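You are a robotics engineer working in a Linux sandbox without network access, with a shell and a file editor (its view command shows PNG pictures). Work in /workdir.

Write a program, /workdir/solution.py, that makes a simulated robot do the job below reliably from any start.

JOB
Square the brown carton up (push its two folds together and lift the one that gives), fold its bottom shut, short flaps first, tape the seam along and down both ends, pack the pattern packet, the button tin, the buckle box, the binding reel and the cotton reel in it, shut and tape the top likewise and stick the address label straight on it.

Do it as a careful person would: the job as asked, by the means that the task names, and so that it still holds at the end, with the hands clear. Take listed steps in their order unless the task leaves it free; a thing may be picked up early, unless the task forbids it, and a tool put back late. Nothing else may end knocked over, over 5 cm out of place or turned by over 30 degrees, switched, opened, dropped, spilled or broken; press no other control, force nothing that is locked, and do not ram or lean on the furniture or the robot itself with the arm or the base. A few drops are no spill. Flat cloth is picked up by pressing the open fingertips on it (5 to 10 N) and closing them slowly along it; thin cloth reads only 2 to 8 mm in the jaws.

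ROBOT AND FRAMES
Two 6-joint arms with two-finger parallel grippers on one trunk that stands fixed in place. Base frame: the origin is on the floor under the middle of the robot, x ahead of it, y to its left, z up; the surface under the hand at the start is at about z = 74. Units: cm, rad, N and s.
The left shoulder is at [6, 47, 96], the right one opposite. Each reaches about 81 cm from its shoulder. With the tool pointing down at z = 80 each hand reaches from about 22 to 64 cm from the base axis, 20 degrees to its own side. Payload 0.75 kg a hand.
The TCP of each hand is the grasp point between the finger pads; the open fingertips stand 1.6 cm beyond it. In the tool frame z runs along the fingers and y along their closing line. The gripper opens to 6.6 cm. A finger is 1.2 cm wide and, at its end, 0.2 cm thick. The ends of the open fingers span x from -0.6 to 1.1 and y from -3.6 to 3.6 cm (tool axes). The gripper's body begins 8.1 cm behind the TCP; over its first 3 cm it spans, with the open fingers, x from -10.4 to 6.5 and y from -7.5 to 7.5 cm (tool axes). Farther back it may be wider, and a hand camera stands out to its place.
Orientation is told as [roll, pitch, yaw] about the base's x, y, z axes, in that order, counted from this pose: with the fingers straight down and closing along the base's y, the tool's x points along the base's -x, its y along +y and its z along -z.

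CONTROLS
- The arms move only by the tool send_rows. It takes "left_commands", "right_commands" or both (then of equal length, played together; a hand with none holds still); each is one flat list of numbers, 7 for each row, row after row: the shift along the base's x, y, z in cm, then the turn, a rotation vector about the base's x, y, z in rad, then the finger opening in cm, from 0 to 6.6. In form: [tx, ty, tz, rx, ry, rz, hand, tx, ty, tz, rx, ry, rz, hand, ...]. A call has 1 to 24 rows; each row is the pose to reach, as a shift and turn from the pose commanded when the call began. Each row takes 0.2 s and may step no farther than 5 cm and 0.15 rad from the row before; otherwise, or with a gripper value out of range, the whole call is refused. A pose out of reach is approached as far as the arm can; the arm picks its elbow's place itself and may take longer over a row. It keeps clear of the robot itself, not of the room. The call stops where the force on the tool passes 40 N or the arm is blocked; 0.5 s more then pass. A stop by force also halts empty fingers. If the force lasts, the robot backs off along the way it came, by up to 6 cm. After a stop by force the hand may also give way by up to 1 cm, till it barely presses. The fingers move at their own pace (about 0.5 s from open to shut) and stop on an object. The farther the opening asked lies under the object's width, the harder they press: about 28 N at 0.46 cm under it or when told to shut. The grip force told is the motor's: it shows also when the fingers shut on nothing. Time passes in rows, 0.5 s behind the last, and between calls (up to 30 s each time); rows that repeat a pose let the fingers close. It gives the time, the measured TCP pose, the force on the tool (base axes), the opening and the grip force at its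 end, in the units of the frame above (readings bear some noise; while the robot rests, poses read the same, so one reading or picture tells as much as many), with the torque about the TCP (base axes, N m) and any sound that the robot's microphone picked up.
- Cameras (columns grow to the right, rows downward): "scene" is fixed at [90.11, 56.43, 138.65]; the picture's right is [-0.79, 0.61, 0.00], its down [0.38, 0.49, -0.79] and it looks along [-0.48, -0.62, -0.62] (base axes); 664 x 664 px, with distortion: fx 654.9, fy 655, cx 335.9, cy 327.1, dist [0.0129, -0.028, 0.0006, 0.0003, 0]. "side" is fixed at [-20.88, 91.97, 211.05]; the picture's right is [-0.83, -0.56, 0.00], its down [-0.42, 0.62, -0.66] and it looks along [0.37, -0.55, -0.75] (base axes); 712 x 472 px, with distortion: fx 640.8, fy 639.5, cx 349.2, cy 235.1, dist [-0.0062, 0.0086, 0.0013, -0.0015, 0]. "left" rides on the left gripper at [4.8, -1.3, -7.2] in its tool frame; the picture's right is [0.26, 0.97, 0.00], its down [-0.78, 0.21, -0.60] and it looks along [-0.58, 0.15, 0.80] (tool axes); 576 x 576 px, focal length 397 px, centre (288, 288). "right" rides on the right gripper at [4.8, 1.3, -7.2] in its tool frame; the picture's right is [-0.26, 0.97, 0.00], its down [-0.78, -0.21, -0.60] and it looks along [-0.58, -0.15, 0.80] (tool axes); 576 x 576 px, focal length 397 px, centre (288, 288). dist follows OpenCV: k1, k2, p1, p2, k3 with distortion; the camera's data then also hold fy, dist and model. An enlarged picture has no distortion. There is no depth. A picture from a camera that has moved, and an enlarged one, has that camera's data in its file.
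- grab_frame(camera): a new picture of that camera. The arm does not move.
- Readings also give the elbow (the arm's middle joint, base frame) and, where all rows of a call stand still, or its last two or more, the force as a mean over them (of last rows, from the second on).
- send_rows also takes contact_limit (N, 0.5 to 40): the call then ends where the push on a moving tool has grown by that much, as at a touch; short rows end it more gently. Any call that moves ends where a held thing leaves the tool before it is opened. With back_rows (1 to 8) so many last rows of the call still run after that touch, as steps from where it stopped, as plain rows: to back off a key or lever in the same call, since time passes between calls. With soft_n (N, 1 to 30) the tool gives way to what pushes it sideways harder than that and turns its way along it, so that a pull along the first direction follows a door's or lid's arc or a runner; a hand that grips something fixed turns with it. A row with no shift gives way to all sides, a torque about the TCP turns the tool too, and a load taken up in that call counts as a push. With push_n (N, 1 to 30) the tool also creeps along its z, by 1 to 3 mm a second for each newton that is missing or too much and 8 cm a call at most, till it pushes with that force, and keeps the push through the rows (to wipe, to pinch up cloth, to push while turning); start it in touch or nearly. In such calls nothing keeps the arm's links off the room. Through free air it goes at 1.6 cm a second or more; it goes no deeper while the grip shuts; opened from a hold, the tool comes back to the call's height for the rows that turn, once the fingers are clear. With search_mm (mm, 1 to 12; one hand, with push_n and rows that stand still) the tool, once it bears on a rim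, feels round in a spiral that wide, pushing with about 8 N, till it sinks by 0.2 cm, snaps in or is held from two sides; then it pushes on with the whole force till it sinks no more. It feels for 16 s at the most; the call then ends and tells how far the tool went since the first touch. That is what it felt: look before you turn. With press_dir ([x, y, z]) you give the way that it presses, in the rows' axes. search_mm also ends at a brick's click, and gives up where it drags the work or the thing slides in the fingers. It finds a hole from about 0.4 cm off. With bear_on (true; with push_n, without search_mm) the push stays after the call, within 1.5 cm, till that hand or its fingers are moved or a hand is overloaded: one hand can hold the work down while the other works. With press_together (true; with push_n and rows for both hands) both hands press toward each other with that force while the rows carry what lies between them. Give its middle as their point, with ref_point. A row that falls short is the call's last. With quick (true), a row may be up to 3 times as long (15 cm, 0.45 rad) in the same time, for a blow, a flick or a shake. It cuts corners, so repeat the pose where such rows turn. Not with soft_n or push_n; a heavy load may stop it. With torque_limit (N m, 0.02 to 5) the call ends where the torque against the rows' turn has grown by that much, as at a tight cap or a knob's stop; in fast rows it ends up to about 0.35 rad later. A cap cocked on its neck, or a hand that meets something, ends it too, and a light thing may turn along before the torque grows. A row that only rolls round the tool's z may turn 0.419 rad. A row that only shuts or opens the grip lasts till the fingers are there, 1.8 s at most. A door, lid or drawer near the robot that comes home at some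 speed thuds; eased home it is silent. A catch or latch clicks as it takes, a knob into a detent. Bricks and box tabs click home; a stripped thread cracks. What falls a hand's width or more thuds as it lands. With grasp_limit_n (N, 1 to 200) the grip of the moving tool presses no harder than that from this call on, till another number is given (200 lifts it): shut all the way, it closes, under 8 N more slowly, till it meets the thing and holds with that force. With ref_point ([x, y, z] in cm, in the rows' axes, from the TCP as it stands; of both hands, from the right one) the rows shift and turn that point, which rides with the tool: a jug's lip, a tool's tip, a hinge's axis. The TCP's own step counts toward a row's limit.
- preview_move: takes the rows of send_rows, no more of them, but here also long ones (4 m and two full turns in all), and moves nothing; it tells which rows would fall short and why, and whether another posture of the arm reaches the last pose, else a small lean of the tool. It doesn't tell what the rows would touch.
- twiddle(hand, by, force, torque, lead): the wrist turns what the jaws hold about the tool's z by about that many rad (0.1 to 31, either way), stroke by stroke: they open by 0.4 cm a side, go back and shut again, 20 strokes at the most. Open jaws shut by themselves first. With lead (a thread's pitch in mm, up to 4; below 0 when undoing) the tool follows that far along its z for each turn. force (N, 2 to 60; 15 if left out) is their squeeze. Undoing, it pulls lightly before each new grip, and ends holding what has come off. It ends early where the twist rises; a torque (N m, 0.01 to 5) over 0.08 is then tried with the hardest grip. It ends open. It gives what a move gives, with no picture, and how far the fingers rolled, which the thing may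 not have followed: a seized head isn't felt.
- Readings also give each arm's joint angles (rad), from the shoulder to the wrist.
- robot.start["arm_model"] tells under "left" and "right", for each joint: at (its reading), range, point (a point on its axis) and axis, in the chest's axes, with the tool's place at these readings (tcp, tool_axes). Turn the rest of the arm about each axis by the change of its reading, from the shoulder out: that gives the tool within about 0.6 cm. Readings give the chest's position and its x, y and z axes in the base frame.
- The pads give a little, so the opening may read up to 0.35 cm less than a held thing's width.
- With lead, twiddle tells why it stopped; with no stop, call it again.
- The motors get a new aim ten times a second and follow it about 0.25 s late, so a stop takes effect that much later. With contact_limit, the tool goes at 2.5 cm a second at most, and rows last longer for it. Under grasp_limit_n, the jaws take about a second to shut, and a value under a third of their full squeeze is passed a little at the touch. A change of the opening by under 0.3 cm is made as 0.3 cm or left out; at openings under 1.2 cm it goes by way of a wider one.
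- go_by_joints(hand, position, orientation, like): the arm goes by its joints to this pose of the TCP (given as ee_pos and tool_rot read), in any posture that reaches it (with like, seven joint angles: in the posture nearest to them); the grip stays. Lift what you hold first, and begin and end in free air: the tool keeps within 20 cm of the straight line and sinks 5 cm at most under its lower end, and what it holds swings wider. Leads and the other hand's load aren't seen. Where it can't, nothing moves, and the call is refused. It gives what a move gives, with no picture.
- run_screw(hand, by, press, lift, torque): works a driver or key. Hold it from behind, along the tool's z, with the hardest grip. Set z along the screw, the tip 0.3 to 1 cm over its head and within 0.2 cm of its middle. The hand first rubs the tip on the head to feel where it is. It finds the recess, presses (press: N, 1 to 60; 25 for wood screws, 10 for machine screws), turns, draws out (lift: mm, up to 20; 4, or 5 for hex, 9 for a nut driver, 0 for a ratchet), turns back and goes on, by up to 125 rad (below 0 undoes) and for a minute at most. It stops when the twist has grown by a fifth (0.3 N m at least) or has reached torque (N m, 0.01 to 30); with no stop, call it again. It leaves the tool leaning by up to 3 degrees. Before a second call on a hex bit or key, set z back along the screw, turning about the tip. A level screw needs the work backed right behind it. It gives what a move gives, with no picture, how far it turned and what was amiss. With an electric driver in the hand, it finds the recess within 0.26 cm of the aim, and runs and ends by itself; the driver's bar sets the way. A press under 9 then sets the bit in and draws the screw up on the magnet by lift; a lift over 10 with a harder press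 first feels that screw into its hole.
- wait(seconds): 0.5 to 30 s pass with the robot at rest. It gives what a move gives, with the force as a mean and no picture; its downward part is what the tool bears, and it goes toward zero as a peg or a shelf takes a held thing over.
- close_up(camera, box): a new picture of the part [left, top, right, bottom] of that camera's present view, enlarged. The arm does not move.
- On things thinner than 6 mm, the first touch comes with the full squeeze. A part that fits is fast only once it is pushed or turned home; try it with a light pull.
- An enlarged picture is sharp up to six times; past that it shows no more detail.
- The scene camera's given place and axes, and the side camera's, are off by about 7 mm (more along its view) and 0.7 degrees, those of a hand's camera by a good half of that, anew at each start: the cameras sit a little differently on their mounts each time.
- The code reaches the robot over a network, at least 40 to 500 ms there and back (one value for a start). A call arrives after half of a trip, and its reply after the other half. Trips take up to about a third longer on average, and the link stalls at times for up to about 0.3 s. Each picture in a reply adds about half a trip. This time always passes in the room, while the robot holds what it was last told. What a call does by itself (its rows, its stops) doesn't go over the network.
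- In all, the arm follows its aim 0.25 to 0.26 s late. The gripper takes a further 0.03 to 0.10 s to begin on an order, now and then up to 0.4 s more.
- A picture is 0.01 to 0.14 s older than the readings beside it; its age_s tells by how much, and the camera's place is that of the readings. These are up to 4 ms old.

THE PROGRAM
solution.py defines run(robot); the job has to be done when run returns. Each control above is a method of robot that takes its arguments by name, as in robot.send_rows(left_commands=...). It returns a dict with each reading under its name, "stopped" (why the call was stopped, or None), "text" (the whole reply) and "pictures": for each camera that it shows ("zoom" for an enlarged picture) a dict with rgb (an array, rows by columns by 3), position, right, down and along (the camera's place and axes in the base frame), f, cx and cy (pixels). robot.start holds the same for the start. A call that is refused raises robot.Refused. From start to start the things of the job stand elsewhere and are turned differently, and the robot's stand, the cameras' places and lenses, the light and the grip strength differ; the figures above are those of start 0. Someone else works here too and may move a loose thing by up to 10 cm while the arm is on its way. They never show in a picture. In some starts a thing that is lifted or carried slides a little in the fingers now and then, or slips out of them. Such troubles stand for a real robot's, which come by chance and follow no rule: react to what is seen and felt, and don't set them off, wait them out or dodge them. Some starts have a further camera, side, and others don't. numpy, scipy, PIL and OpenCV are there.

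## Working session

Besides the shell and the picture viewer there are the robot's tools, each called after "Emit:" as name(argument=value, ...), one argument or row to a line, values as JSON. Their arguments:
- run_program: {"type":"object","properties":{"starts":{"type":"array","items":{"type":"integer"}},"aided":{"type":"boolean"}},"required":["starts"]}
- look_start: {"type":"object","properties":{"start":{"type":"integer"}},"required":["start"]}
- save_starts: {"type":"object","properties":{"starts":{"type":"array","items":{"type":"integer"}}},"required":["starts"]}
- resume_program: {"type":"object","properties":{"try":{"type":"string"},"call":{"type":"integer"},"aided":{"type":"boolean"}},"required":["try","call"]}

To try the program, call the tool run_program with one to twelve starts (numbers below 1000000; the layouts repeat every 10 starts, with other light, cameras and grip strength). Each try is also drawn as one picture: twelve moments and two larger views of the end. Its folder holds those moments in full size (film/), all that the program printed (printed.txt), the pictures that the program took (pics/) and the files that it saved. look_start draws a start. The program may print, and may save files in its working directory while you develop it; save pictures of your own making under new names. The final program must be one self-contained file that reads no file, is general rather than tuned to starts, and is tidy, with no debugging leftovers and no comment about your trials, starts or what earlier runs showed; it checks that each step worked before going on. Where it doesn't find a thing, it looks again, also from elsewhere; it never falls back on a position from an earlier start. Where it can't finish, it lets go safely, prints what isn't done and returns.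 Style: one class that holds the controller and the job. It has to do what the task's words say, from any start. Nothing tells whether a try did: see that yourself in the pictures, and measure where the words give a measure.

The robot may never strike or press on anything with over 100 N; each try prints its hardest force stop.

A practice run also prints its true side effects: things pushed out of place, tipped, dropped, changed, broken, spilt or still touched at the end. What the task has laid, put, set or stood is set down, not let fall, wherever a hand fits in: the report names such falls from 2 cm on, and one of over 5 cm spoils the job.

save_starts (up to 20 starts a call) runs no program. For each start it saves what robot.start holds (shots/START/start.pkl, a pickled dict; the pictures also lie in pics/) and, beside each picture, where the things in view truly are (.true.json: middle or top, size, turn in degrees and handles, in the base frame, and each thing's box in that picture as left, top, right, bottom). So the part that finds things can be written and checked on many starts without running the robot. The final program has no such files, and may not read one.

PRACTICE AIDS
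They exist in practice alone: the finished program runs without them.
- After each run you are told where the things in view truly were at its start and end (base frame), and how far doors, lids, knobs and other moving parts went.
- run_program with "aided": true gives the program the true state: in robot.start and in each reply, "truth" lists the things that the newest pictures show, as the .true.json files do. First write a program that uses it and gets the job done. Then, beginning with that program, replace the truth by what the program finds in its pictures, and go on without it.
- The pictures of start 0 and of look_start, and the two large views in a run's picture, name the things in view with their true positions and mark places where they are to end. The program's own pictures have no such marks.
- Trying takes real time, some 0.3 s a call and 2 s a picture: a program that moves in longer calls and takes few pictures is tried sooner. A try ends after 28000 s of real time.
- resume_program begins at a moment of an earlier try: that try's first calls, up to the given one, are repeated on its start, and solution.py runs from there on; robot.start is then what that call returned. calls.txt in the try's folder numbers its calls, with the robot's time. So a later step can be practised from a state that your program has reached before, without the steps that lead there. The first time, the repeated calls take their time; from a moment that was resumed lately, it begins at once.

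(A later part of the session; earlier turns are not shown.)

```bash
cd /workdir && cat src/09_class.py src/10_motion.py src/20_look.py
```

```text
class Trouble(Exception):
    """A step did not work and could not be mended."""


class Packer:
    """The controller and the job."""

    def __init__(self, robot):
        self.robot = robot
        self.reply = robot.start
        self.sent, self.aim, self.planned, self.push, self.load = {}, {}, {}, {}, {}
        self.slip, self.offset = ({h: np.zeros(6) for h in HANDS} for _ in range(2))
        for h in HANDS:
            self.adopt(h, anew=True)
        self.gap, self.lost = {h: OPEN for h in HANDS}, set()
        self.blocks = {"stand": (vec(0, 0, 0), heading(0), 18, 70, 84), "far side": (vec(82, 0, 0), heading(0), 18, 35, 101)}
        self.white, self.mount, self.lens = {}, {}, {}
        for camera, picture in robot.start["pictures"].items():
            view = self.seen(camera, picture)
            self.mount[camera] = np.zeros(6)
            self.lens[camera] = SimpleNamespace(origin=view.origin, axes=view.axes, f=view.f, centre=view.centre, size=view.light.shape[::-1])
        self.fixed = [camera for camera in self.lens if camera not in HANDS]
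        self.free = self.rim = self.along = self.shear = self.flaps = self.grasp = self.gun = None

    # ---------------------------------------------------------------- moving the arms

    def joints(self, hand):
        """The true joint angles: those that are read, and their offsets."""
        return np.delete(vec(*self.reply[hand + "_joint angles"]), 2) + self.offset[hand]

    def pose(self, hand):
        return forward(hand, self.joints(hand))

    def tips(self, hand, edge=0.0, side=0.0):
        p, R = self.pose(hand)
        return p + R @ vec(MIDDLE + edge, side, TIP)

    def adopt(self, hand, anew=False):
        """Take the measured pose as the aim, so that the next move starts free of strain."""
        q = self.planned[hand] = self.joints(hand)
        self.aim[hand], self.push[hand] = forward(hand, q), np.zeros(6)
        if anew:
            self.sent[hand] = forward(hand, q - self.offset[hand] - 0.87 * yielding(hand, q)[0])

    def order(self, hand, q, force):
        """The pose to ask for so that the soft joints come to rest at q and exert the force."""
        droop, give = yielding(hand, q)
        lead = give @ force - droop
        self.slip[hand] = np.clip(self.slip[hand] + (q - self.planned[hand]) / 0.002, -1, 1)
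        self.planned[hand] = q
        lead += 0.9 * self.slip[hand] * (FRICTION[0] / 1000 + FRICTION[1] * np.abs(lead))
        return forward(hand, np.clip(q + lead - self.offset[hand], JOINT_RANGE[:, 0] + 0.01, JOINT_RANGE[:, 1] - 0.01))

    @staticmethod
    def between(starts, ends, step, angle):
        """Poses on straight lines from each hand's start to its end, as many as the longest way needs."""
        swings = {h: rotvec(ends[h][1] @ starts[h][1].T) for h in ends}
        count = int(np.ceil(max(1, *(max(np.linalg.norm(ends[h][0] - starts[h][0]) / step, np.linalg.norm(swings[h]) / angle)
                                     for h in ends))))
        return [(f, {h: (starts[h][0] + (ends[h][0] - starts[h][0]) * f, rotation(swings[h] * f) @ starts[h][1]) for h in ends})
                for f in np.arange(1, count + 1) / count]

    def send(self, rows, **options):
        """Play rows of (place, axes, opening) for each hand; False if the robot stopped on the way."""
        for first in range(0, len(rows), 24):
            part = rows[first:first + 24]
            commands = {h + "_commands": [float(x) for p, R, gap in (row[h] for row in part)
                                          for x in (*(p - self.sent[h][0]), *rotvec(R @ self.sent[h][1].T), gap)] for h in part[0]}
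            self.reply = self.robot.send_rows(**commands, **options)
            short = [int(re.search(r"\d+", why).group()) for name, why in self.reply.items() if "out of reach" in name]
            for h, (p, R, gap) in part[min(short, default=0) - 1].items():
                self.sent[h], self.gap[h] = (p, R), gap
                if short or self.reply["stopped"]:
                    self.adopt(h, anew=bool(self.reply["stopped"]))
                    self.lost.add(h)
            if short or self.reply["stopped"]:
                return False
        return True

    def drive(self, plans, step=4.0, **options):
        """Pass through waypoints of (joint angles, opening, force) in straight lines."""
        rows, last = [], dict(self.sent)
        for points in zip(*plans.values()):
            points = dict(zip(plans, points))
            goals = {h: forward(h, points[h][0]) for h in plans}
            begin = dict(self.planned)
            for f, poses in self.between(self.aim, goals, step, 0.135):
                orders = {h: self.order(h, nearest_posture(h, *poses[h], begin[h] + (q - begin[h]) * f),
                                        self.push[h] + (force - self.push[h]) * f) for h, (q, gap, force) in points.items()}
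                rows += [{h: (*row[h], points[h][1]) for h in plans} for _, row in self.between(last, orders, 4.95, 0.148)]
                last = orders
            for h in plans:
                self.aim[h], self.push[h] = goals[h], points[h][2]
        return self.send(rows, **options)

    def waypoint(self, hand, near, p=None, R=None, gap=None, force=None):
        p = self.aim[hand][0] if p is None else p
        R = self.aim[hand][1] if R is None else R
        return (nearest_posture(hand, p, R, near), self.gap[hand] if gap is None else gap,
                np.zeros(6) if force is None else np.pad(force, (0, 6 - len(force))))

    def follow(self, step=4.0, options=None, **paths):
        """Move one or both hands in straight lines through lists of (place, axes[, opening[, force]])."""
        plans = {}
        for h, path in paths.items():
            plans[h], near = [], self.planned[h]
            for goal in path:
                plans[h].append(self.waypoint(h, near, *goal))
                near = plans[h][-1][0]
        return self.drive(plans, step, **(options or {}))

    def move(self, step=4.0, options=None, **goals):
        return self.follow(step, options, **{h: [goal] for h, goal in goals.items()})

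    def shifted(self, hand, by, gap=None):
        return self.aim[hand][0] + by, self.aim[hand][1], gap

    def headroom(self, hand, p, R, margin=2.0, floor=TABLE + CLUTTER):
        """How far a hand at this pose has to rise to be clear of the table and of what stands on it."""
        points = p + np.vstack([OUTLINE, *self.load.get(hand, ())]) @ R.T
        need = floor + margin - points[:, 2].min()
        for centre, way, half_length, half_width, top in self.blocks.values():
            d = points - centre
            over = (np.abs(d @ way) < half_length + margin) & (np.abs(d @ np.cross(UP, way)) < half_width + margin)
            if over.any():
                need = max(need, top + margin - points[over, 2].min())
        return max(need, 0.0)

    def swing(self, rising=True, **goals):
        """Go to poses along straight lines of the joints, rising over what is in the way."""
        for h, goal in goals.items():
            if self.planned[h][4] < 0:
                self.rewind(h, *goal[:2])
            elif h in self.lost:
                self.rewind(h, *self.pose(h))
        plans, parts = {}, np.linspace(0, 1, 41)
        for h, (p, R, *rest) in goals.items():
            q0, q1 = self.planned[h], postures(h, p, R)[0]
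            line = [q0 + (q1 - q0) * f for f in parts]
            poses = [forward(h, q) for q in line]
            need = np.array([self.headroom(h, *pose) for pose in poses]) * rising
            rise = np.maximum((need - 25 * np.abs(parts[:, None] - parts)).max(axis=1), 0)
            path = [q0] + [nearest_posture(h, pose[0] + UP * dz, pose[1], q) for q, pose, dz in zip(line, poses, rise)] + [q1]
            poses = [forward(h, q) for q in path]
            rows = [max(np.linalg.norm(b[0] - a[0]) / 4.2, np.linalg.norm(rotvec(b[1] @ a[1].T)) / 0.128, 1e-6)
                    for a, b in zip(poses, poses[1:])]
            plans[h] = (np.array(path), np.cumsum([0] + rows), rest[0] if rest and rest[0] is not None else self.gap[h])
        count = int(np.ceil(max(rows[-1] for _, rows, _ in plans.values())))
        return self.drive({h: [(vec(*(np.interp(f * rows[-1], rows, joint) for joint in path.T)), gap, np.zeros(6))
                               for f in np.arange(1, count + 1) / count] for h, (path, rows, gap) in plans.items()}, 4.9)

    def rewind(self, hand, p, R, posture=0):
        """Go through free air to a pose, with the wrist bent down (posture 0) or up (1)."""
        q = postures(hand, p, R)[posture]
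        q = q - self.offset[hand] - yielding(hand, q)[0]
        p, R = forward(hand, q)
        angles = Rotation.from_matrix(R @ np.diag([-1.0, 1.0, -1.0])).as_euler("xyz")
        self.reply = self.robot.go_by_joints(hand=hand, position=p.tolist(), orientation=angles.tolist(), like=np.insert(q, 2, 0).tolist())
        self.adopt(hand)
        self.sent[hand] = (p, R)
        self.lost.discard(hand)

    def settle(self, *hands, within=0.25):
        """Correct what the free hands are still off their aims."""
        off = {h: self.aim[h][0] - self.pose(h)[0] for h in hands}
        late = [h for h in hands if np.linalg.norm(off[h]) > within]
        for h in late:
            self.sent[h] = (self.sent[h][0] - off[h] * np.interp(np.linalg.norm(off[h]), [0.4, 1.2], [0.7, 1]), self.sent[h][1])
        if late:
            self.drive({h: [(self.planned[h], self.gap[h], self.push[h])] for h in late})

    def grip(self, hand, gap, **options):
        return self.drive({hand: [(self.planned[hand], gap, self.push[hand])]}, **options)

    def land(self, **goals):
        """Lower the fingertips to rest lightly on the table at these poses."""
        self.move(0.8, **{h: (p - UP * 0.45, R) for h, (p, R) in goals.items()})
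        for h in goals:
            self.adopt(h)

    def bear(self, hand, force):
        """Press down on what lies under the fingertips, and go on doing so until the hand is moved."""
        self.send([{hand: (*self.sent[hand], self.gap[hand])}] * 6, push_n=force, press_dir=[0, 0, -1], bear_on=True)

    # ---------------------------------------------------------------- looking

    def seen(self, camera, picture):
        """A picture as a view from its camera's given place; a hand camera's is told in tool axes."""
        rgb, f, centre = picture["rgb"], picture["f"], vec(picture["cx"], picture["cy"])
        if "dist" in picture:
            lens = [np.array([[f, 0, centre[0]], [0, fy, centre[1]], [0, 0, 1]]) for fy in (picture["fy"], f)]
            rgb = cv2.undistort(rgb, lens[0], vec(*picture["dist"]), None, lens[1])
        light, red, yellow, self.white[camera] = tones(rgb, self.white.get(camera))
        axes = Rotation.from_matrix(np.transpose([picture["right"], picture["down"], picture["along"]])).as_matrix()
        view = SimpleNamespace(origin=vec(*picture["position"]), axes=axes, f=f, centre=centre, light=light, red=red, yellow=yellow)
        if camera in HANDS:
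            view.joints = self.joints(camera) - self.offset[camera]
            if camera in self.lens:
                view.origin, view.axes = self.lens[camera].origin, self.lens[camera].axes
            else:
                R = Rotation.from_euler("xyz", self.reply[camera + "_tool_rot"]).as_matrix() @ np.diag([-1.0, 1.0, -1.0])
                view.origin, view.axes = (view.origin - self.reply[camera + "_ee_pos"]) @ R, R.T @ axes
        return view

    def snap(self, camera, target=None, reach=20):
        """A new view; a fixed camera's is enlarged to what lies within reach of a target."""
        if camera in HANDS or target is None:
            return self.seen(camera, self.robot.grab_frame(camera=camera)["pictures"][camera])
        lens = self.lens[camera]
        half = min(reach * lens.f / np.linalg.norm(target - lens.origin), min(lens.size) / 2 - 1)
        middle = np.clip(project(lens, target), half, vec(*lens.size) - half)
        box = [int(x) for x in (*(middle - half), *(middle + half))]
        return self.seen(camera, self.robot.close_up(camera=camera, box=box)["pictures"]["zoom"])

    def view(self, camera, target=None, reach=20):
        """A new view from the camera's true place; what the hands hide is NaN."""
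        view, solids = moved(self.snap(camera, target, reach), self.mount[camera]), []
        if camera in HANDS:
            view = carried(view, *self.pose(camera))
        for hand in HANDS:
            p, R = self.pose(hand)
            body = [part.reshape(-1, 3) for part in np.split(OUTLINE.reshape(2, -1, 3), [4, 8, 13], axis=1)[1:] if hand != camera]
            solids += [p + part @ R.T for part in body + fingers(self.reply[hand + "_finger_gap"], 7)]
        hidden = grown(covered(view, solids), 9 if camera in HANDS else 4)
        view.light[hidden] = view.red[hidden] = view.yellow[hidden] = np.nan
        return view

    def outlooks(self, hand, target, near=24, far=42):
        """Poses within easy reach from which a hand's camera has a target in sight above the fingers, the nearest first."""
        lens, chance, poses = self.lens[hand], np.random.default_rng(0), []
        for _ in range(900):
            along = turn(heading(chance.uniform(0, 360)), chance.uniform(0, 42)) @ -UP
            right = unit(np.cross(heading(chance.uniform(0, 360)), along))
            R = turn(right, -chance.uniform(10, 22)) @ np.transpose([right, np.cross(along, right), along]) @ lens.axes.T
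            p = target - along * chance.uniform(near, far) - R @ lens.origin
            q = postures(hand, p, R)[0]
            if stretch(hand, p, R) < 58 and room(q) > 0.25 and q[4] > 0.45 and abs(q[3]) < 1.3 and not self.headroom(hand, p, R):
                poses.append((np.abs(q - self.planned[hand]).sum(), q))
        return [q for _, q in sorted(poses, key=lambda pose: pose[0])]

    @staticmethod
    def varied(postures, count):
        """The first of some postures, and those that differ most from the ones taken before."""
        taken = postures[:1]
        while 0 < len(taken) < count:
            taken.append(max(postures, key=lambda q: min(np.linalg.norm((q - other) * (3, 3, 3, 1.5, 1.5, 0.7)) for other in taken)))
        return taken

    def park(self, *hands):
        """Take hands up and aside, out of the way and out of the fixed cameras' sight."""
        self.swing(**{h: (vec(32, -MIRROR[h] * 52, 108), tool_axes(-UP, heading(90))) for h in hands})

    def find(self, sought, hand, around, reach=35):
        """Roughly where a thing lies and how it is turned, from the fixed cameras and, failing those, from a hand's."""
        views = [self.view(camera, around, reach) for camera in self.fixed]
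        for tries, q in enumerate(self.varied(self.outlooks(hand, around, 30, 45), 5) + [None]):
            place, shown = search(views, sought, around, reach)
            self.note(f"search {sought.name} {place} {shown:.2f}")
            if shown > max(0.4 - 0.1 * tries, 0.15):
                return place
            if q is not None:
                self.swing(**{hand: forward(hand, q)})
                views.append(self.view(hand))
        raise Trouble(f"the {sought.name} is not to be seen")

    def close_in(self, sought, hand, place, approach, cameras=()):
        """Bring a hand up to a thing until its camera shows the thing just where it is expected; gives x, y, yaw and height."""
        height = sought.shape.__defaults__
        for _ in range(6):
            approach(*place[:3])
            around = vec(*place[:2], sought.height)
            views = [self.view(camera, around) for camera in (hand, *cameras)]
            x, against, length = match(views, sought.masks, sought.shape, [[*place[:3], *height]], [3, 3, 15, 0.3], (1.2, 4, 12))
            if against > 0.25 or length < 6:
                self.park(hand)
                place = self.find(sought, hand, around, 25)
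            elif np.linalg.norm((x - [*place[:3], 0]) * (1, 1, 0.1, 0)) > 2:
                place = x
            else:
                return x
        raise Trouble(f"the {sought.name} cannot be made out from close by")

    def calibrate(self):
        """From many views of the flat carton, learn the errors of both arms and of all cameras, and where the table is free."""
        for _ in range(3):
            self.park(*HANDS)
            carton = self.find(FLAT_CARTON, "left", vec(42, 0, TABLE))
            middle, series = vec(*carton[:2], TABLE) - heading(carton[2]) * WIDE / 2, {}
            before = {camera: self.snap(camera, middle, 26) for camera in self.fixed}
            for hand in HANDS:
                series[hand] = []
                for q in sorted(self.varied(self.outlooks(hand, middle, 27), 7), key=lambda q: q[5]):
                    self.swing(**{hand: (*forward(hand, q), OPEN)})
                    series[hand].append(self.snap(hand))
                self.park(hand)
            carton, errors, against = arm_errors(series, carton)
            mounts = {camera: camera_error([before[camera], self.snap(camera, middle, 26)], lying(*carton)) for camera in self.fixed}
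            self.note(f"calibrated {carton} {against:.3f} {errors['left'][:6]} {errors['right'][:6]} {vec(*(100 * m[1] for m in mounts.values()))}")
            if against < 0.06 and min(doubt for _, doubt in mounts.values()) < 0.1:
                break
        else:
            raise Trouble("the views of the flat carton do not agree")
        self.fixed = [camera for camera in self.fixed if mounts[camera][1] < 0.1]
        self.mount.update({camera: mounts[camera][0] for camera in self.fixed})
        maps = []
        for hand in HANDS:
            self.offset[hand], self.mount[hand] = np.radians(errors[hand][:6]), errors[hand][6:]
            self.adopt(hand)
            for view in series[hand]:
                view = carried(moved(view, self.mount[hand]), *forward(hand, view.joints + self.offset[hand]))
                maps.append(overhead(view, (view.light > 0.6) | card_masks(view)[0], TABLE + 0.5))
        free = (np.nansum(maps, axis=0) > 0.35 * np.isfinite(maps).sum(axis=0)) | (GRID[..., 0] < 32)
        free = cleaned(~cleaned(~free), 6)
        self.free = (distances(~free) - distances(free)) * STEP
        self.rim, self.along = vec(*carton[:2], TABLE), heading(carton[2])

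    def clearance(self, points):
        """How far places on the table are from what lies on it beside the carton."""
        return map_coordinates(self.free, ((points[:, :2] - GRID[0, 0]) / STEP).T, order=1, mode="nearest") - STEP / 2

    def locate(self, shape, guesses, spread, hands=(), reach=22):
        """Fit a shape of the carton to new pictures; the hands named go and look too if those leave a doubt."""
        middle = np.mean(shape(*guesses[0]), axis=(0, 1))
        views = [self.view(camera, middle, reach) for camera in self.fixed]
        looks = [(hand, q) for hand in hands for q in self.varied(self.outlooks(hand, middle, 34, 46), 2)]
        for hand, q in looks + [(None, None)]:
            x, against, length = match(views, card_masks, shape, guesses, spread, (2.5, 6, 14))
            if against < 0.1 and length > 25:
                return x
            if hand:
                self.swing(**{hand: forward(hand, q)})
                views.append(self.view(hand))
                self.park(hand)
        raise Trouble("the carton is not as it should be")

    def sight(self, flaps=None, hands=(), slack=2.0):
        """Look where the standing carton is now; its upper flaps are about as told: far, left, near, right."""
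        guess = [*self.rim[:2], azimuth(self.along), self.shear, *(self.flaps if flaps is None else flaps)]
        x = self.locate(standing(self.rim[2]), [guess], [slack, slack, 4 * slack, 5 * slack, 10, 10, 10, 10], hands)
        self.place(vec(*x[:2], self.rim[2]), x[2], x[3], x[4:])

    def place(self, rim, yaw, shear, flaps):
        """Keep in mind where the carton stands, and keep the hands' ways clear of it."""
        self.rim, self.along, self.shear, self.flaps = rim, heading(yaw), shear, vec(*flaps)
        lean = np.maximum(-sind(self.flaps), 0).reshape(2, 2).max(axis=0) * FLAP
        self.blocks["carton"] = (rim, self.along, LONG / 2 + lean[1] + abs(cosd(shear)) * WIDE / 2, WIDE / 2 + lean[0],
                                 rim[2] + FLAP * cosd(self.flaps).max())
```

```bash
cd /workdir && cat src/30_square.py src/40_turn.py
```

```text
    # ---------------------------------------------------------------- squaring the carton

    @staticmethod
    def leaning(inward, lean, cube_inward=True):
        """Tool axes: fingers down, their tips leaning toward `inward`, closing across that direction."""
        z = inward * sind(lean) - UP * cosd(lean)
        return tool_axes(z, np.cross(inward, UP) * (1 if cube_inward else -1))

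    def sight_flat(self, hands=HANDS):
        """Look where the flat carton lies now: x, y and yaw."""
        place = self.locate(lying, [[*self.rim[:2], azimuth(self.along)]], [4, 4, 10], hands, 30)
        self.rim, self.along = vec(*place[:2], TABLE), heading(place[2])
        return place

    def crowding(self, place):
        """How badly the flat carton lies at a place: near the boards or the gun's roll, or with a long lever on an arm."""
        def beside(*spots):
            """Points given by how far they are along the carton and to either side of its middle line."""
            return vec(*place[:2], TABLE) + np.array([(a, side * b, 0) for a, b in spots for side in (-1, 1)]) @ turn(UP, place[2]).T

        left, right = LONG / 2, -LONG / 2 - WIDE
        edges = self.clearance(beside(*((a, b) for a in (left, right) for b in (4, 8, 12.5))))
        tips = self.clearance(beside((left + 2.3, 2.8), (right - 2.5, 2.8)))
        roll = np.linalg.norm(beside((right - 6.1, 1.5), (right - 6.1, 4.5))[:, :2] - self.gun[:2] - (turn(UP, self.gun[2]) @ ROLL)[:2], axis=1)
        levers = vec(*((place[:2] - SHOULDER[h][:2]) @ heading(place[2] - 90)[:2] for h in HANDS))
        return sum(weight * (np.maximum(lack, 0) ** 2).sum() for weight, lack in (
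            (4, 0.8 - edges), (1.2, 1.4 - tips), (1.5, ROLL_RADIUS + 1.3 - roll.min()), (0.06, levers - 39), (0.03, 28 - levers), (0.4, 38 - place[0])))

    def make_room(self):
        """Slide the flat carton to where a hand fits in beside each fold and both arms can push well."""
        self.gun = self.find(TAPE_GUN, "right", vec(42, -36, TABLE))
        steps = np.array([(x, y, 3 * yaw) for x in (-0.4, 0, 0.4) for y in (-0.4, 0, 0.4) for yaw in (-0.4, 0, 0.4)])
        for tries in range(3, -1, -1):
            place = better = self.sight_flat()
            while self.crowding(nearby := min(better + steps, key=lambda x: self.crowding(x) + 0.01 * np.abs(x - better).sum())) < self.crowding(better) - 0.03:
                better = nearby
            self.note(f"gaps {place} {self.crowding(place):.1f} -> {better} {self.crowding(better):.1f} gun {self.gun}")
            if self.crowding(place) - self.crowding(better) < 1 or not tries:
                return
            self.drag(place, place + (better - place) * 1.2)
            self.rim, self.along = vec(*better[:2], TABLE), heading(better[2])

    def drag(self, start, end):
        """Slide the flat carton from one place to another with the fingertips of both hands on top of it."""
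        def touch(place, height, press=0.0, pull=0.0):
            hands = []
            for a, side in ((7, 1), (-21, -1)):
                spot, first, last = (vec(*x[:2], TABLE + height) + heading(x[2]) * a for x in (place, start, end))
                force = (last - first) / (np.linalg.norm(last - first) + 0.5) * pull - UP * press
                hands.append((*at_tip(spot, self.leaning(-heading(place[2]) * side, 15), -EDGE), OPEN, force))
            return hands

        self.swing(**{h: goal[:3] for h, goal in zip(HANDS, touch(start, 7))})
        self.both([touch(start, 1.3)], 1.5)
        self.both([touch(start, 1, 6)] + [touch(start + (end - start) * f, 1, 6, 3) for f in (0.2, 0.4, 0.6, 0.8, 1)], 1.0)
        self.both([touch(end, 1.3), touch(end, 9)])
        self.park(*HANDS)

    def both(self, holds, step=4.0):
        return self.follow(step, left=[h[0] for h in holds], right=[h[1] for h in holds])

    def square_up(self, over=139):
        """Push the folds together, lift the right one and bend the tube past square."""
        def hold(angle, tilt, force, back=0.0):
            """Both hands with the carton opened by `angle` and its left corner raised by `tilt` about the edge on the table."""
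            shift = -left * np.interp(angle, [40, 90], [0, drift]) - UP * np.interp(angle, [40, 90], [0, 0.6])
            a = near + shift + LONG * (left * (cosd(tilt) - 1) + UP * sind(tilt)) + left * back
            b = far + shift + WIDE * (left * (1 - cosd(angle - tilt)) + UP * (sind(angle - tilt) - sind(2))) - left * back
            along = unit(b - a) * force
            return ((*at_tip(a, self.leaning(-left, max(22, angle - tilt - 37)), EDGE), SPREAD, along - UP * 2 * (angle < 15 and force > 0)),
                    (*at_tip(b, self.leaning(left, np.interp(angle, [2, 8, 90, 150], [16, 23, 30, 40])), EDGE), SPREAD, -along))

        def apart():
            return np.linalg.norm(self.tips("left", EDGE) - self.tips("right", EDGE))

        fold, left = self.rim + self.along * LONG / 2, self.along
        drift = np.clip(fold[1] - 19, np.clip(4 - self.clearance(fold + np.outer(range(-12, 13, 4), np.cross(left, UP))).min(), -4, 0), 11)
        stop, lifter = self.leaning(-left, 22), self.leaning(left, 16)
        near, far = fold + left * 1.9, fold - left * (LONG + WIDE + 2.1)
        self.swing(left=(*at_tip(near + UP * 9, stop, -EDGE), SPREAD), right=(*at_tip(far + UP * 9, lifter, -EDGE), SPREAD))
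        if np.linalg.norm(self.sight_flat(())[:2] - (fold - left * LONG / 2)[:2]) > 1:
            return
        self.move(left=at_tip(near + UP * 2, stop, -EDGE), right=at_tip(far + UP * 2, lifter, -EDGE))
        self.settle(*HANDS)
        self.land(left=at_tip(near, stop, -EDGE), right=at_tip(far, lifter, -EDGE))
        table = {h: self.tips(h, -EDGE)[2] for h in HANDS}
        self.note(f"landed {table['left']:.2f} {table['right']:.2f} {self.reply['left_wrist_force'][2]} {self.reply['right_wrist_force'][2]}")
        # The carton only gives if the fingertips' leading edges meet the folds just where their two layers join.
        for hover in ((0.05, 0.48), (0.1, 0.62), (0.0, 0.35)):
            for _ in range(2):
                self.move(**{h: self.shifted(h, UP * (table[h] + dz - self.tips(h, -EDGE)[2])) for h, dz in zip(HANDS, hover)})
            self.move(0.6, right=self.shifted("right", left * (apart() - LONG - WIDE + 1.0)))
            near, far, flat = self.tips("left", EDGE), self.tips("right", EDGE), apart()
            self.both([hold(a, 0, f) for a, f in [(2, 8), (3, 14), (5, 16), (8, 18), (11, 20), (14, 21), (17, 21), (20, 18), (23, 16), (26, 14)]], 1.5)
            self.note(f"lifted {near[2] - table['left']:.2f} {far[2] - table['right']:.2f} {flat:.2f} {apart():.2f}")
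            closer = flat - apart()
            if closer > 0.55:
                break
            self.both([hold(14, 0, 14), hold(5, 0, 12), hold(2, 0, 6), hold(2, 0, 0), hold(2, 0, 0, 0.7)], 1.5)
        if not 0.55 < closer < 3:
            for h in HANDS:
                self.adopt(h)
            self.move(**{h: self.shifted(h, UP * 8) for h in HANDS})
            return
        self.both([hold(a, 0, np.interp(a, [17, 38], [20, 5])) for a in range(29, 42, 3)] + [hold(a, (a - 42) * 0.66, 3) for a in range(46, 96, 5)])
        self.both([hold(a, (a - 42) * 0.66, 3) for a in np.linspace(96, over, 13)])
        self.note("over", fold - left * 22 + UP * 8)
        self.both([hold(a, t, 0) for a, t in zip(np.linspace(over, 92, 12), np.linspace((over - 42) * 0.66, 22, 12))])
        p, R = self.aim["right"]
        self.both([(hold(92, t, 0)[0], (p - left * out + UP * out / 2, R)) for t, out in ((20, 2), (17, 5), (14, 8))])
        self.follow(1.0, left=[self.shifted("left", left * 3), self.shifted("left", left * 5 + UP * 3)])
        self.note("free", fold - left * 22 + UP * 8)

    def square(self):
        """Open the flat carton into a tube and stand that on its top flaps."""
        for _ in range(4):
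            self.make_room()
            self.square_up()
            opened = (self.tips("left") - self.rim) @ self.along - LONG / 2 - 4
            self.park(*HANDS)
            guesses = [[*(self.rim + self.along * shift)[:2], azimuth(self.along), shear] for shift, shear in ((opened, 75), (0, 30), (0, 2))]
            x, y, yaw, shear = self.locate(lying, guesses, [4, 4, 10, 15], HANDS, 28)
            self.rim, self.along = vec(x, y, TABLE), heading(yaw)
            if shear > 12:
                break
        if shear < 50:
            raise Trouble("the carton does not stay open")
        self.stand_up(self.rim, self.along, shear, vec(39.5, 0, TABLE), 100)
        self.sight(hands=HANDS, slack=3)

    def stand_up(self, base, along, angle, place, yaw):
        """Pinch the upper bottom flap of the lying tube and raise it until the tube stands on its top flaps."""
        axis, slant = np.cross(along, UP), UP * sind(angle) - along * cosd(angle)
        centre, hinge = base + slant * WIDE / 2, base + slant * WIDE + UP * CARD * 1.5 - axis * HIGH / 2
        lever = UP * (WIDE + CARD) - axis * (HIGH + FLAP)

        def pinch(hinge, R, gap, back=0.0):
            z = R @ (axis * cosd(20) - along * sind(20))
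            return hinge - R @ axis * 5.0 - z * back, tool_axes(z, R @ UP), gap

        self.blocks["carton"] = (centre, along, 13.5, 12.6, TABLE + 15.5)
        R = turn(along, 20)
        self.swing(left=pinch(hinge - UP * 0.8, R, OPEN, 7))
        self.move(2, left=pinch(hinge - UP * 0.8, R, OPEN))
        self.follow(left=[pinch(hinge + UP * dz, R, gap) for dz, gap in ((0, 5), (1, 3), (2, 0), (3, 0))])
        self.note("pinched", centre)
        path = []
        for f in np.linspace(0, 1, 15):
            R = turn(UP, (yaw - azimuth(along)) * f) @ turn(along, 20 + 70 * f)
            spot = hinge + (place + heading(yaw - 90) * WIDE / 2 - hinge) * f
            spot[2] = TABLE + (R @ lever)[2] + np.interp(f, [0, 0.8, 1], [2.5, 2.5, 1.6])
            path.append(pinch(spot, R, 0))
        self.follow(left=path)
        self.note("up", place + UP * 14)
        self.grip("left", 5)
        self.move(left=self.shifted("left", UP * 5 + heading(yaw) * 3 - heading(yaw - 90) * 2))
        self.place(place + UP * (FLAP + HIGH + 0.1), yaw, 180 - angle + 8, [0] * 4)
        self.park("left")


    # ---------------------------------------------------------------- flaps

    @staticmethod
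    def endwise(hand, out, lean, aside=0.0):
        """Tool axes: closing line along `out`, the hand leaning back toward `out` and by `aside` toward its camera."""
        camera = np.cross(out, UP) * MIRROR[hand]
        return tool_axes(-UP - out * np.tan(np.radians(lean)) - camera * np.tan(np.radians(aside)), -out * MIRROR[hand])

    def near_hinge(self):
        """The middle of the crease of the long flap on the robot's side."""
        return self.rim + heading(azimuth(self.along) + 180 - self.shear) * WIDE / 2

    def anchor(self, hand):
        """Pinch the long flap on the robot's side."""
        own, roll = -self.along * MIRROR[hand], turn(self.along, self.flaps[2])
        hinge = self.near_hinge() + np.cross(UP, self.along) * CARD / 2
        R = roll @ tool_axes(-UP * cosd(25) - own * sind(25), np.cross(own, UP))
        spot = hinge + roll @ UP * 4.8 + own * 1.5
        self.swing(**{hand: (spot + roll @ UP * 5, R, OPEN)})
        self.move(2, **{hand: (spot, R)})
        self.grip(hand, 0)

    def fold_short(self, hand, corner, out, start, over):
        """Fold in the short flap whose hinge has its middle at `corner`, starting next to the corner that is held."""
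        side = np.cross(UP, out) * MIRROR[hand]

        def push(angle, clear=0.0, force=4.0):
            along, normal = UP * cosd(angle) - out * sind(angle), out * cosd(angle) + UP * sind(angle)
            R = self.endwise(hand, out, 28, np.interp(angle, [35, 90], [-12, 8]))
            spot = corner + side * np.interp(angle, [35, 80], [start, 1.5]) + along * np.interp(angle, [30, 90], [6.2, 5.5])
            return (*at_tip(spot + normal * (CARD + clear), R), 0, -normal * force)

        self.swing(**{hand: push(0, 5, 0)[:3]})
        self.move(**{hand: push(0, 3, 0)})
        self.settle(hand)
        self.follow(1.5, **{hand: [push(0, 0, 0)] + [push(a) for a in (0, 10, 20, 30)]})
        self.note("30", corner)
        self.follow(1.5, **{hand: [push(a) for a in range(40, 91, 10)]})
        self.note("90", corner)
        self.follow(1.5, **{hand: [push(a, 0, 6) for a in np.linspace(100, over, 6)]})
        self.note("over", corner)
        self.follow(2, **{hand: [push(a, 0, 0) for a in (120, 100, 80, 60)] + [push(60, 9, 0)]})
        self.note("let", corner)

    def fold_shorts(self):
        """Fold in both short flaps at once."""
        def push(angle, clear=0.0, force=0.0):
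            return [self.on_flap(rim + out * LONG / 2 - UP * 0.4, out, angle, self.endwise(hand, out, 28), np.interp(angle, [30, 90], [6.2, 5.5]),
                                 clear, force=force) for hand, out in zip(HANDS, (along, -along))]

        rim, along = self.rim, self.along
        self.swing(**{h: goal[:3] for h, goal in zip(HANDS, push(0, 4))})
        self.both([push(0)] + [push(a, 0, 4) for a in range(0, 91, 10)], 1.5)
        self.note("90", rim)
        self.both([push(a, 0, 6) for a in np.linspace(100, 130, 4)], 1.5)
        self.note("over", rim)
        self.both([push(a) for a in (120, 100, 80, 60)] + [push(60, 7)], 2)
        self.note("let", rim)

    def draw_round(self, place, yaw):
        """Slide the carton to a place and a direction by the flap that the right hand pinches."""
        (p, R), centre, along = self.aim["right"], self.rim, self.along
        turns = [(f, turn(UP, (yaw - azimuth(along)) * f)) for f in np.linspace(0, 1, 10)]
        self.follow(2, right=[(centre + (place - centre) * vec(f, f, 0) + T @ (p - centre) + UP * 0.2, T @ R) for f, T in turns])
        self.grip("right", 3.2)
        self.move(right=self.shifted("right", self.aim["right"][1][:, 2] * -7))
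        self.place(vec(*place[:2], centre[2]), yaw, self.shear, self.flaps)

    def on_flap(self, hinge, out, angle, R, radius, clear=0.0, gap=0.0, force=0.0):
        """Fingertips on the outer face of a flap that is folded in by `angle`."""
        along, normal = UP * cosd(angle) - out * sind(angle), out * cosd(angle) + UP * sind(angle)
        return (*at_tip(hinge + along * radius + normal * (CARD + clear), R), gap, -normal * force)

    def fold_long(self, splay=0.0):
        """Hold the short flaps flat and fold the long ones over them; the left hand stays on those, a finger on each."""
        rim, along, across = self.rim, self.along, np.cross(self.along, UP)
        hinge = rim + across * (WIDE + CARD) / 2 + along * 7.5
        seam = along

        def astride(angle, radius, gap, down=0.0, out=0.0, lever=0.0):
            roll = turn(seam, -angle)
            R = roll @ tool_axes(-seam * sind(48) - UP * cosd(48), np.cross(seam, UP))
            return (*at_tip(hinge + seam * out + roll @ UP * radius + across * lever * sind(splay), R), gap, -UP * down)

        def press(height, force=0.0):
            R = tool_axes(along * sind(34) - UP * cosd(34), -across)
            return (*at_tip(rim - along * 6.5 - across * 2.5 + UP * height, R), 0, -UP * force)

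        def near(angle, clear=0.0, force=0.0):
            R = turn(along, -10) @ tool_axes(along * sind(33) - UP * cosd(33), -across)
            return self.on_flap(rim - across * WIDE / 2 + along * 0.5, -across, angle, R, np.interp(angle, [50, 90], [6, 5.3]), clear, force=force)

        def far(angle, clear=0.0, force=0.0):
            R = turn(UP, 12) @ tool_axes(-along * sind(40) - UP * cosd(40), across)
            return self.on_flap(rim + across * WIDE / 2 + along * 6.7, across, angle, R, np.interp(angle, [50, 90], [6, 5.3]), clear, force=force)

        self.swing(right=press(8)[:3], left=astride(0, 7, OPEN, 0, 7, 7)[:3])
        self.move(2, right=press(4), left=astride(0, 4, OPEN, 0, 0, 5.5))
        self.follow(1.2, right=[press(4), press(3), press(-0.3, 5)], left=[astride(0, 4, 3.2, 0, 0, 4), astride(0, 3, 3.2, 0, 0, 1.5), astride(0, 0, 3.2, 6)])
        self.follow(1.5, left=[astride(a, a / 27, 3.2, 6) for a in (11, 22, 33)] + [astride(33, 1.6, gap, 4) for gap in (1.5, 0, 0)]
                    + [astride(a, 1.6, 0, 4) for a in (41, 49)])
        self.note("49", rim, 18)
        self.follow(right=[press(3), press(8.5)])
        self.sight([49, 85, -splay, 85])
        rim, along, across = self.rim, self.along, np.cross(self.along, UP)
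        p, R, gap, _ = near(-splay, 3)
        self.follow(right=[(p + UP * 3, R, gap), (p, R), near(-splay)])
        more = 0.0
        for angles in ((0, 10, 20), (30, 40, 50), (62, 76, 90)):
            forces = [np.interp(a, [0, 15, 90], [3, 6, 10]) + more for a in angles]
            self.follow(1.2, right=[near(a, 0, f) for a, f in zip(angles, forces)],
                        left=[(*astride(49, 1.6, 0)[:3], -UP * 4 - across * f * cosd(a)) for a, f in zip(angles, forces)])
            more = np.clip(more + 1.5 * (self.pose("left")[0] - self.aim["left"][0] + self.aim["right"][0] - self.pose("right")[0]) @ across, 0, 6)
            self.note(f"near {more:.1f}", rim, 18)
        self.follow(1.5, left=[astride(46, 2, 0), astride(33, 2, 0), astride(33, 2.5, 2), astride(30, 5, 2, 0, 7)])
        self.note("off", rim, 18)
        p, R, gap, _ = far(10, 3)
        self.follow(left=[(p + along * 7 + UP * 2, R, 0), (p, R)])
        angles = (15, 30, 45, 60, 75, 90)
        forces = np.interp(angles, [15, 45, 90], [1, 5, 11])
        self.follow(1.2, left=[far(a, 0, f) for a, f in zip(angles, forces)],
                    right=[(*near(90)[:3], -UP * 14 + across * f * cosd(a) / 2) for a, f in zip(angles, forces)])
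        self.note("far90", rim, 18)
        p, R, _, force = far(90, 0, 11)
        tip = p + R[:, 2] * TIP
        self.follow(1.0, left=[(*at_tip(tip, turn(along, roll) @ R, 0, gap / 2), gap, force * more)
                               for roll, gap, more in ((14, 0, 1), (14, 1.5, 1), (14, 3, 1), (14, 4.6, 1), (7, 4.6, 1.1), (0, 4.6, 1.3))])
        self.move(right=self.shifted("right", UP * 6 - along * 6 - across * 6))
        self.place(rim, azimuth(along), self.shear, [90] * 4)
        self.note("held", rim, 18)

    def fold_bottom(self):
        """Fold the short flaps one by one while the other hand holds the tube, then the long ones."""
        for hand, other in (HANDS[::-1], HANDS):
            self.anchor(other)
            self.sight()
            out = -self.along * MIRROR[hand]
            self.fold_short(hand, self.near_hinge() + out * LONG / 2 + np.cross(self.along, UP) * WIDE / 2 - UP * 0.4, out, -5.8, 135)
            self.park(hand)
            self.flaps[2 + int(MIRROR[hand])], self.shear = 66, 92
            if other == "left":
                self.grip(other, 4)
                self.move(left=self.shifted(other, UP * 6 - out * 12))
            self.sight(hands=[hand])
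        self.draw_round(vec(39, -5, 0), 146)
        self.sight(hands=["left"])
        self.fold_long()
```

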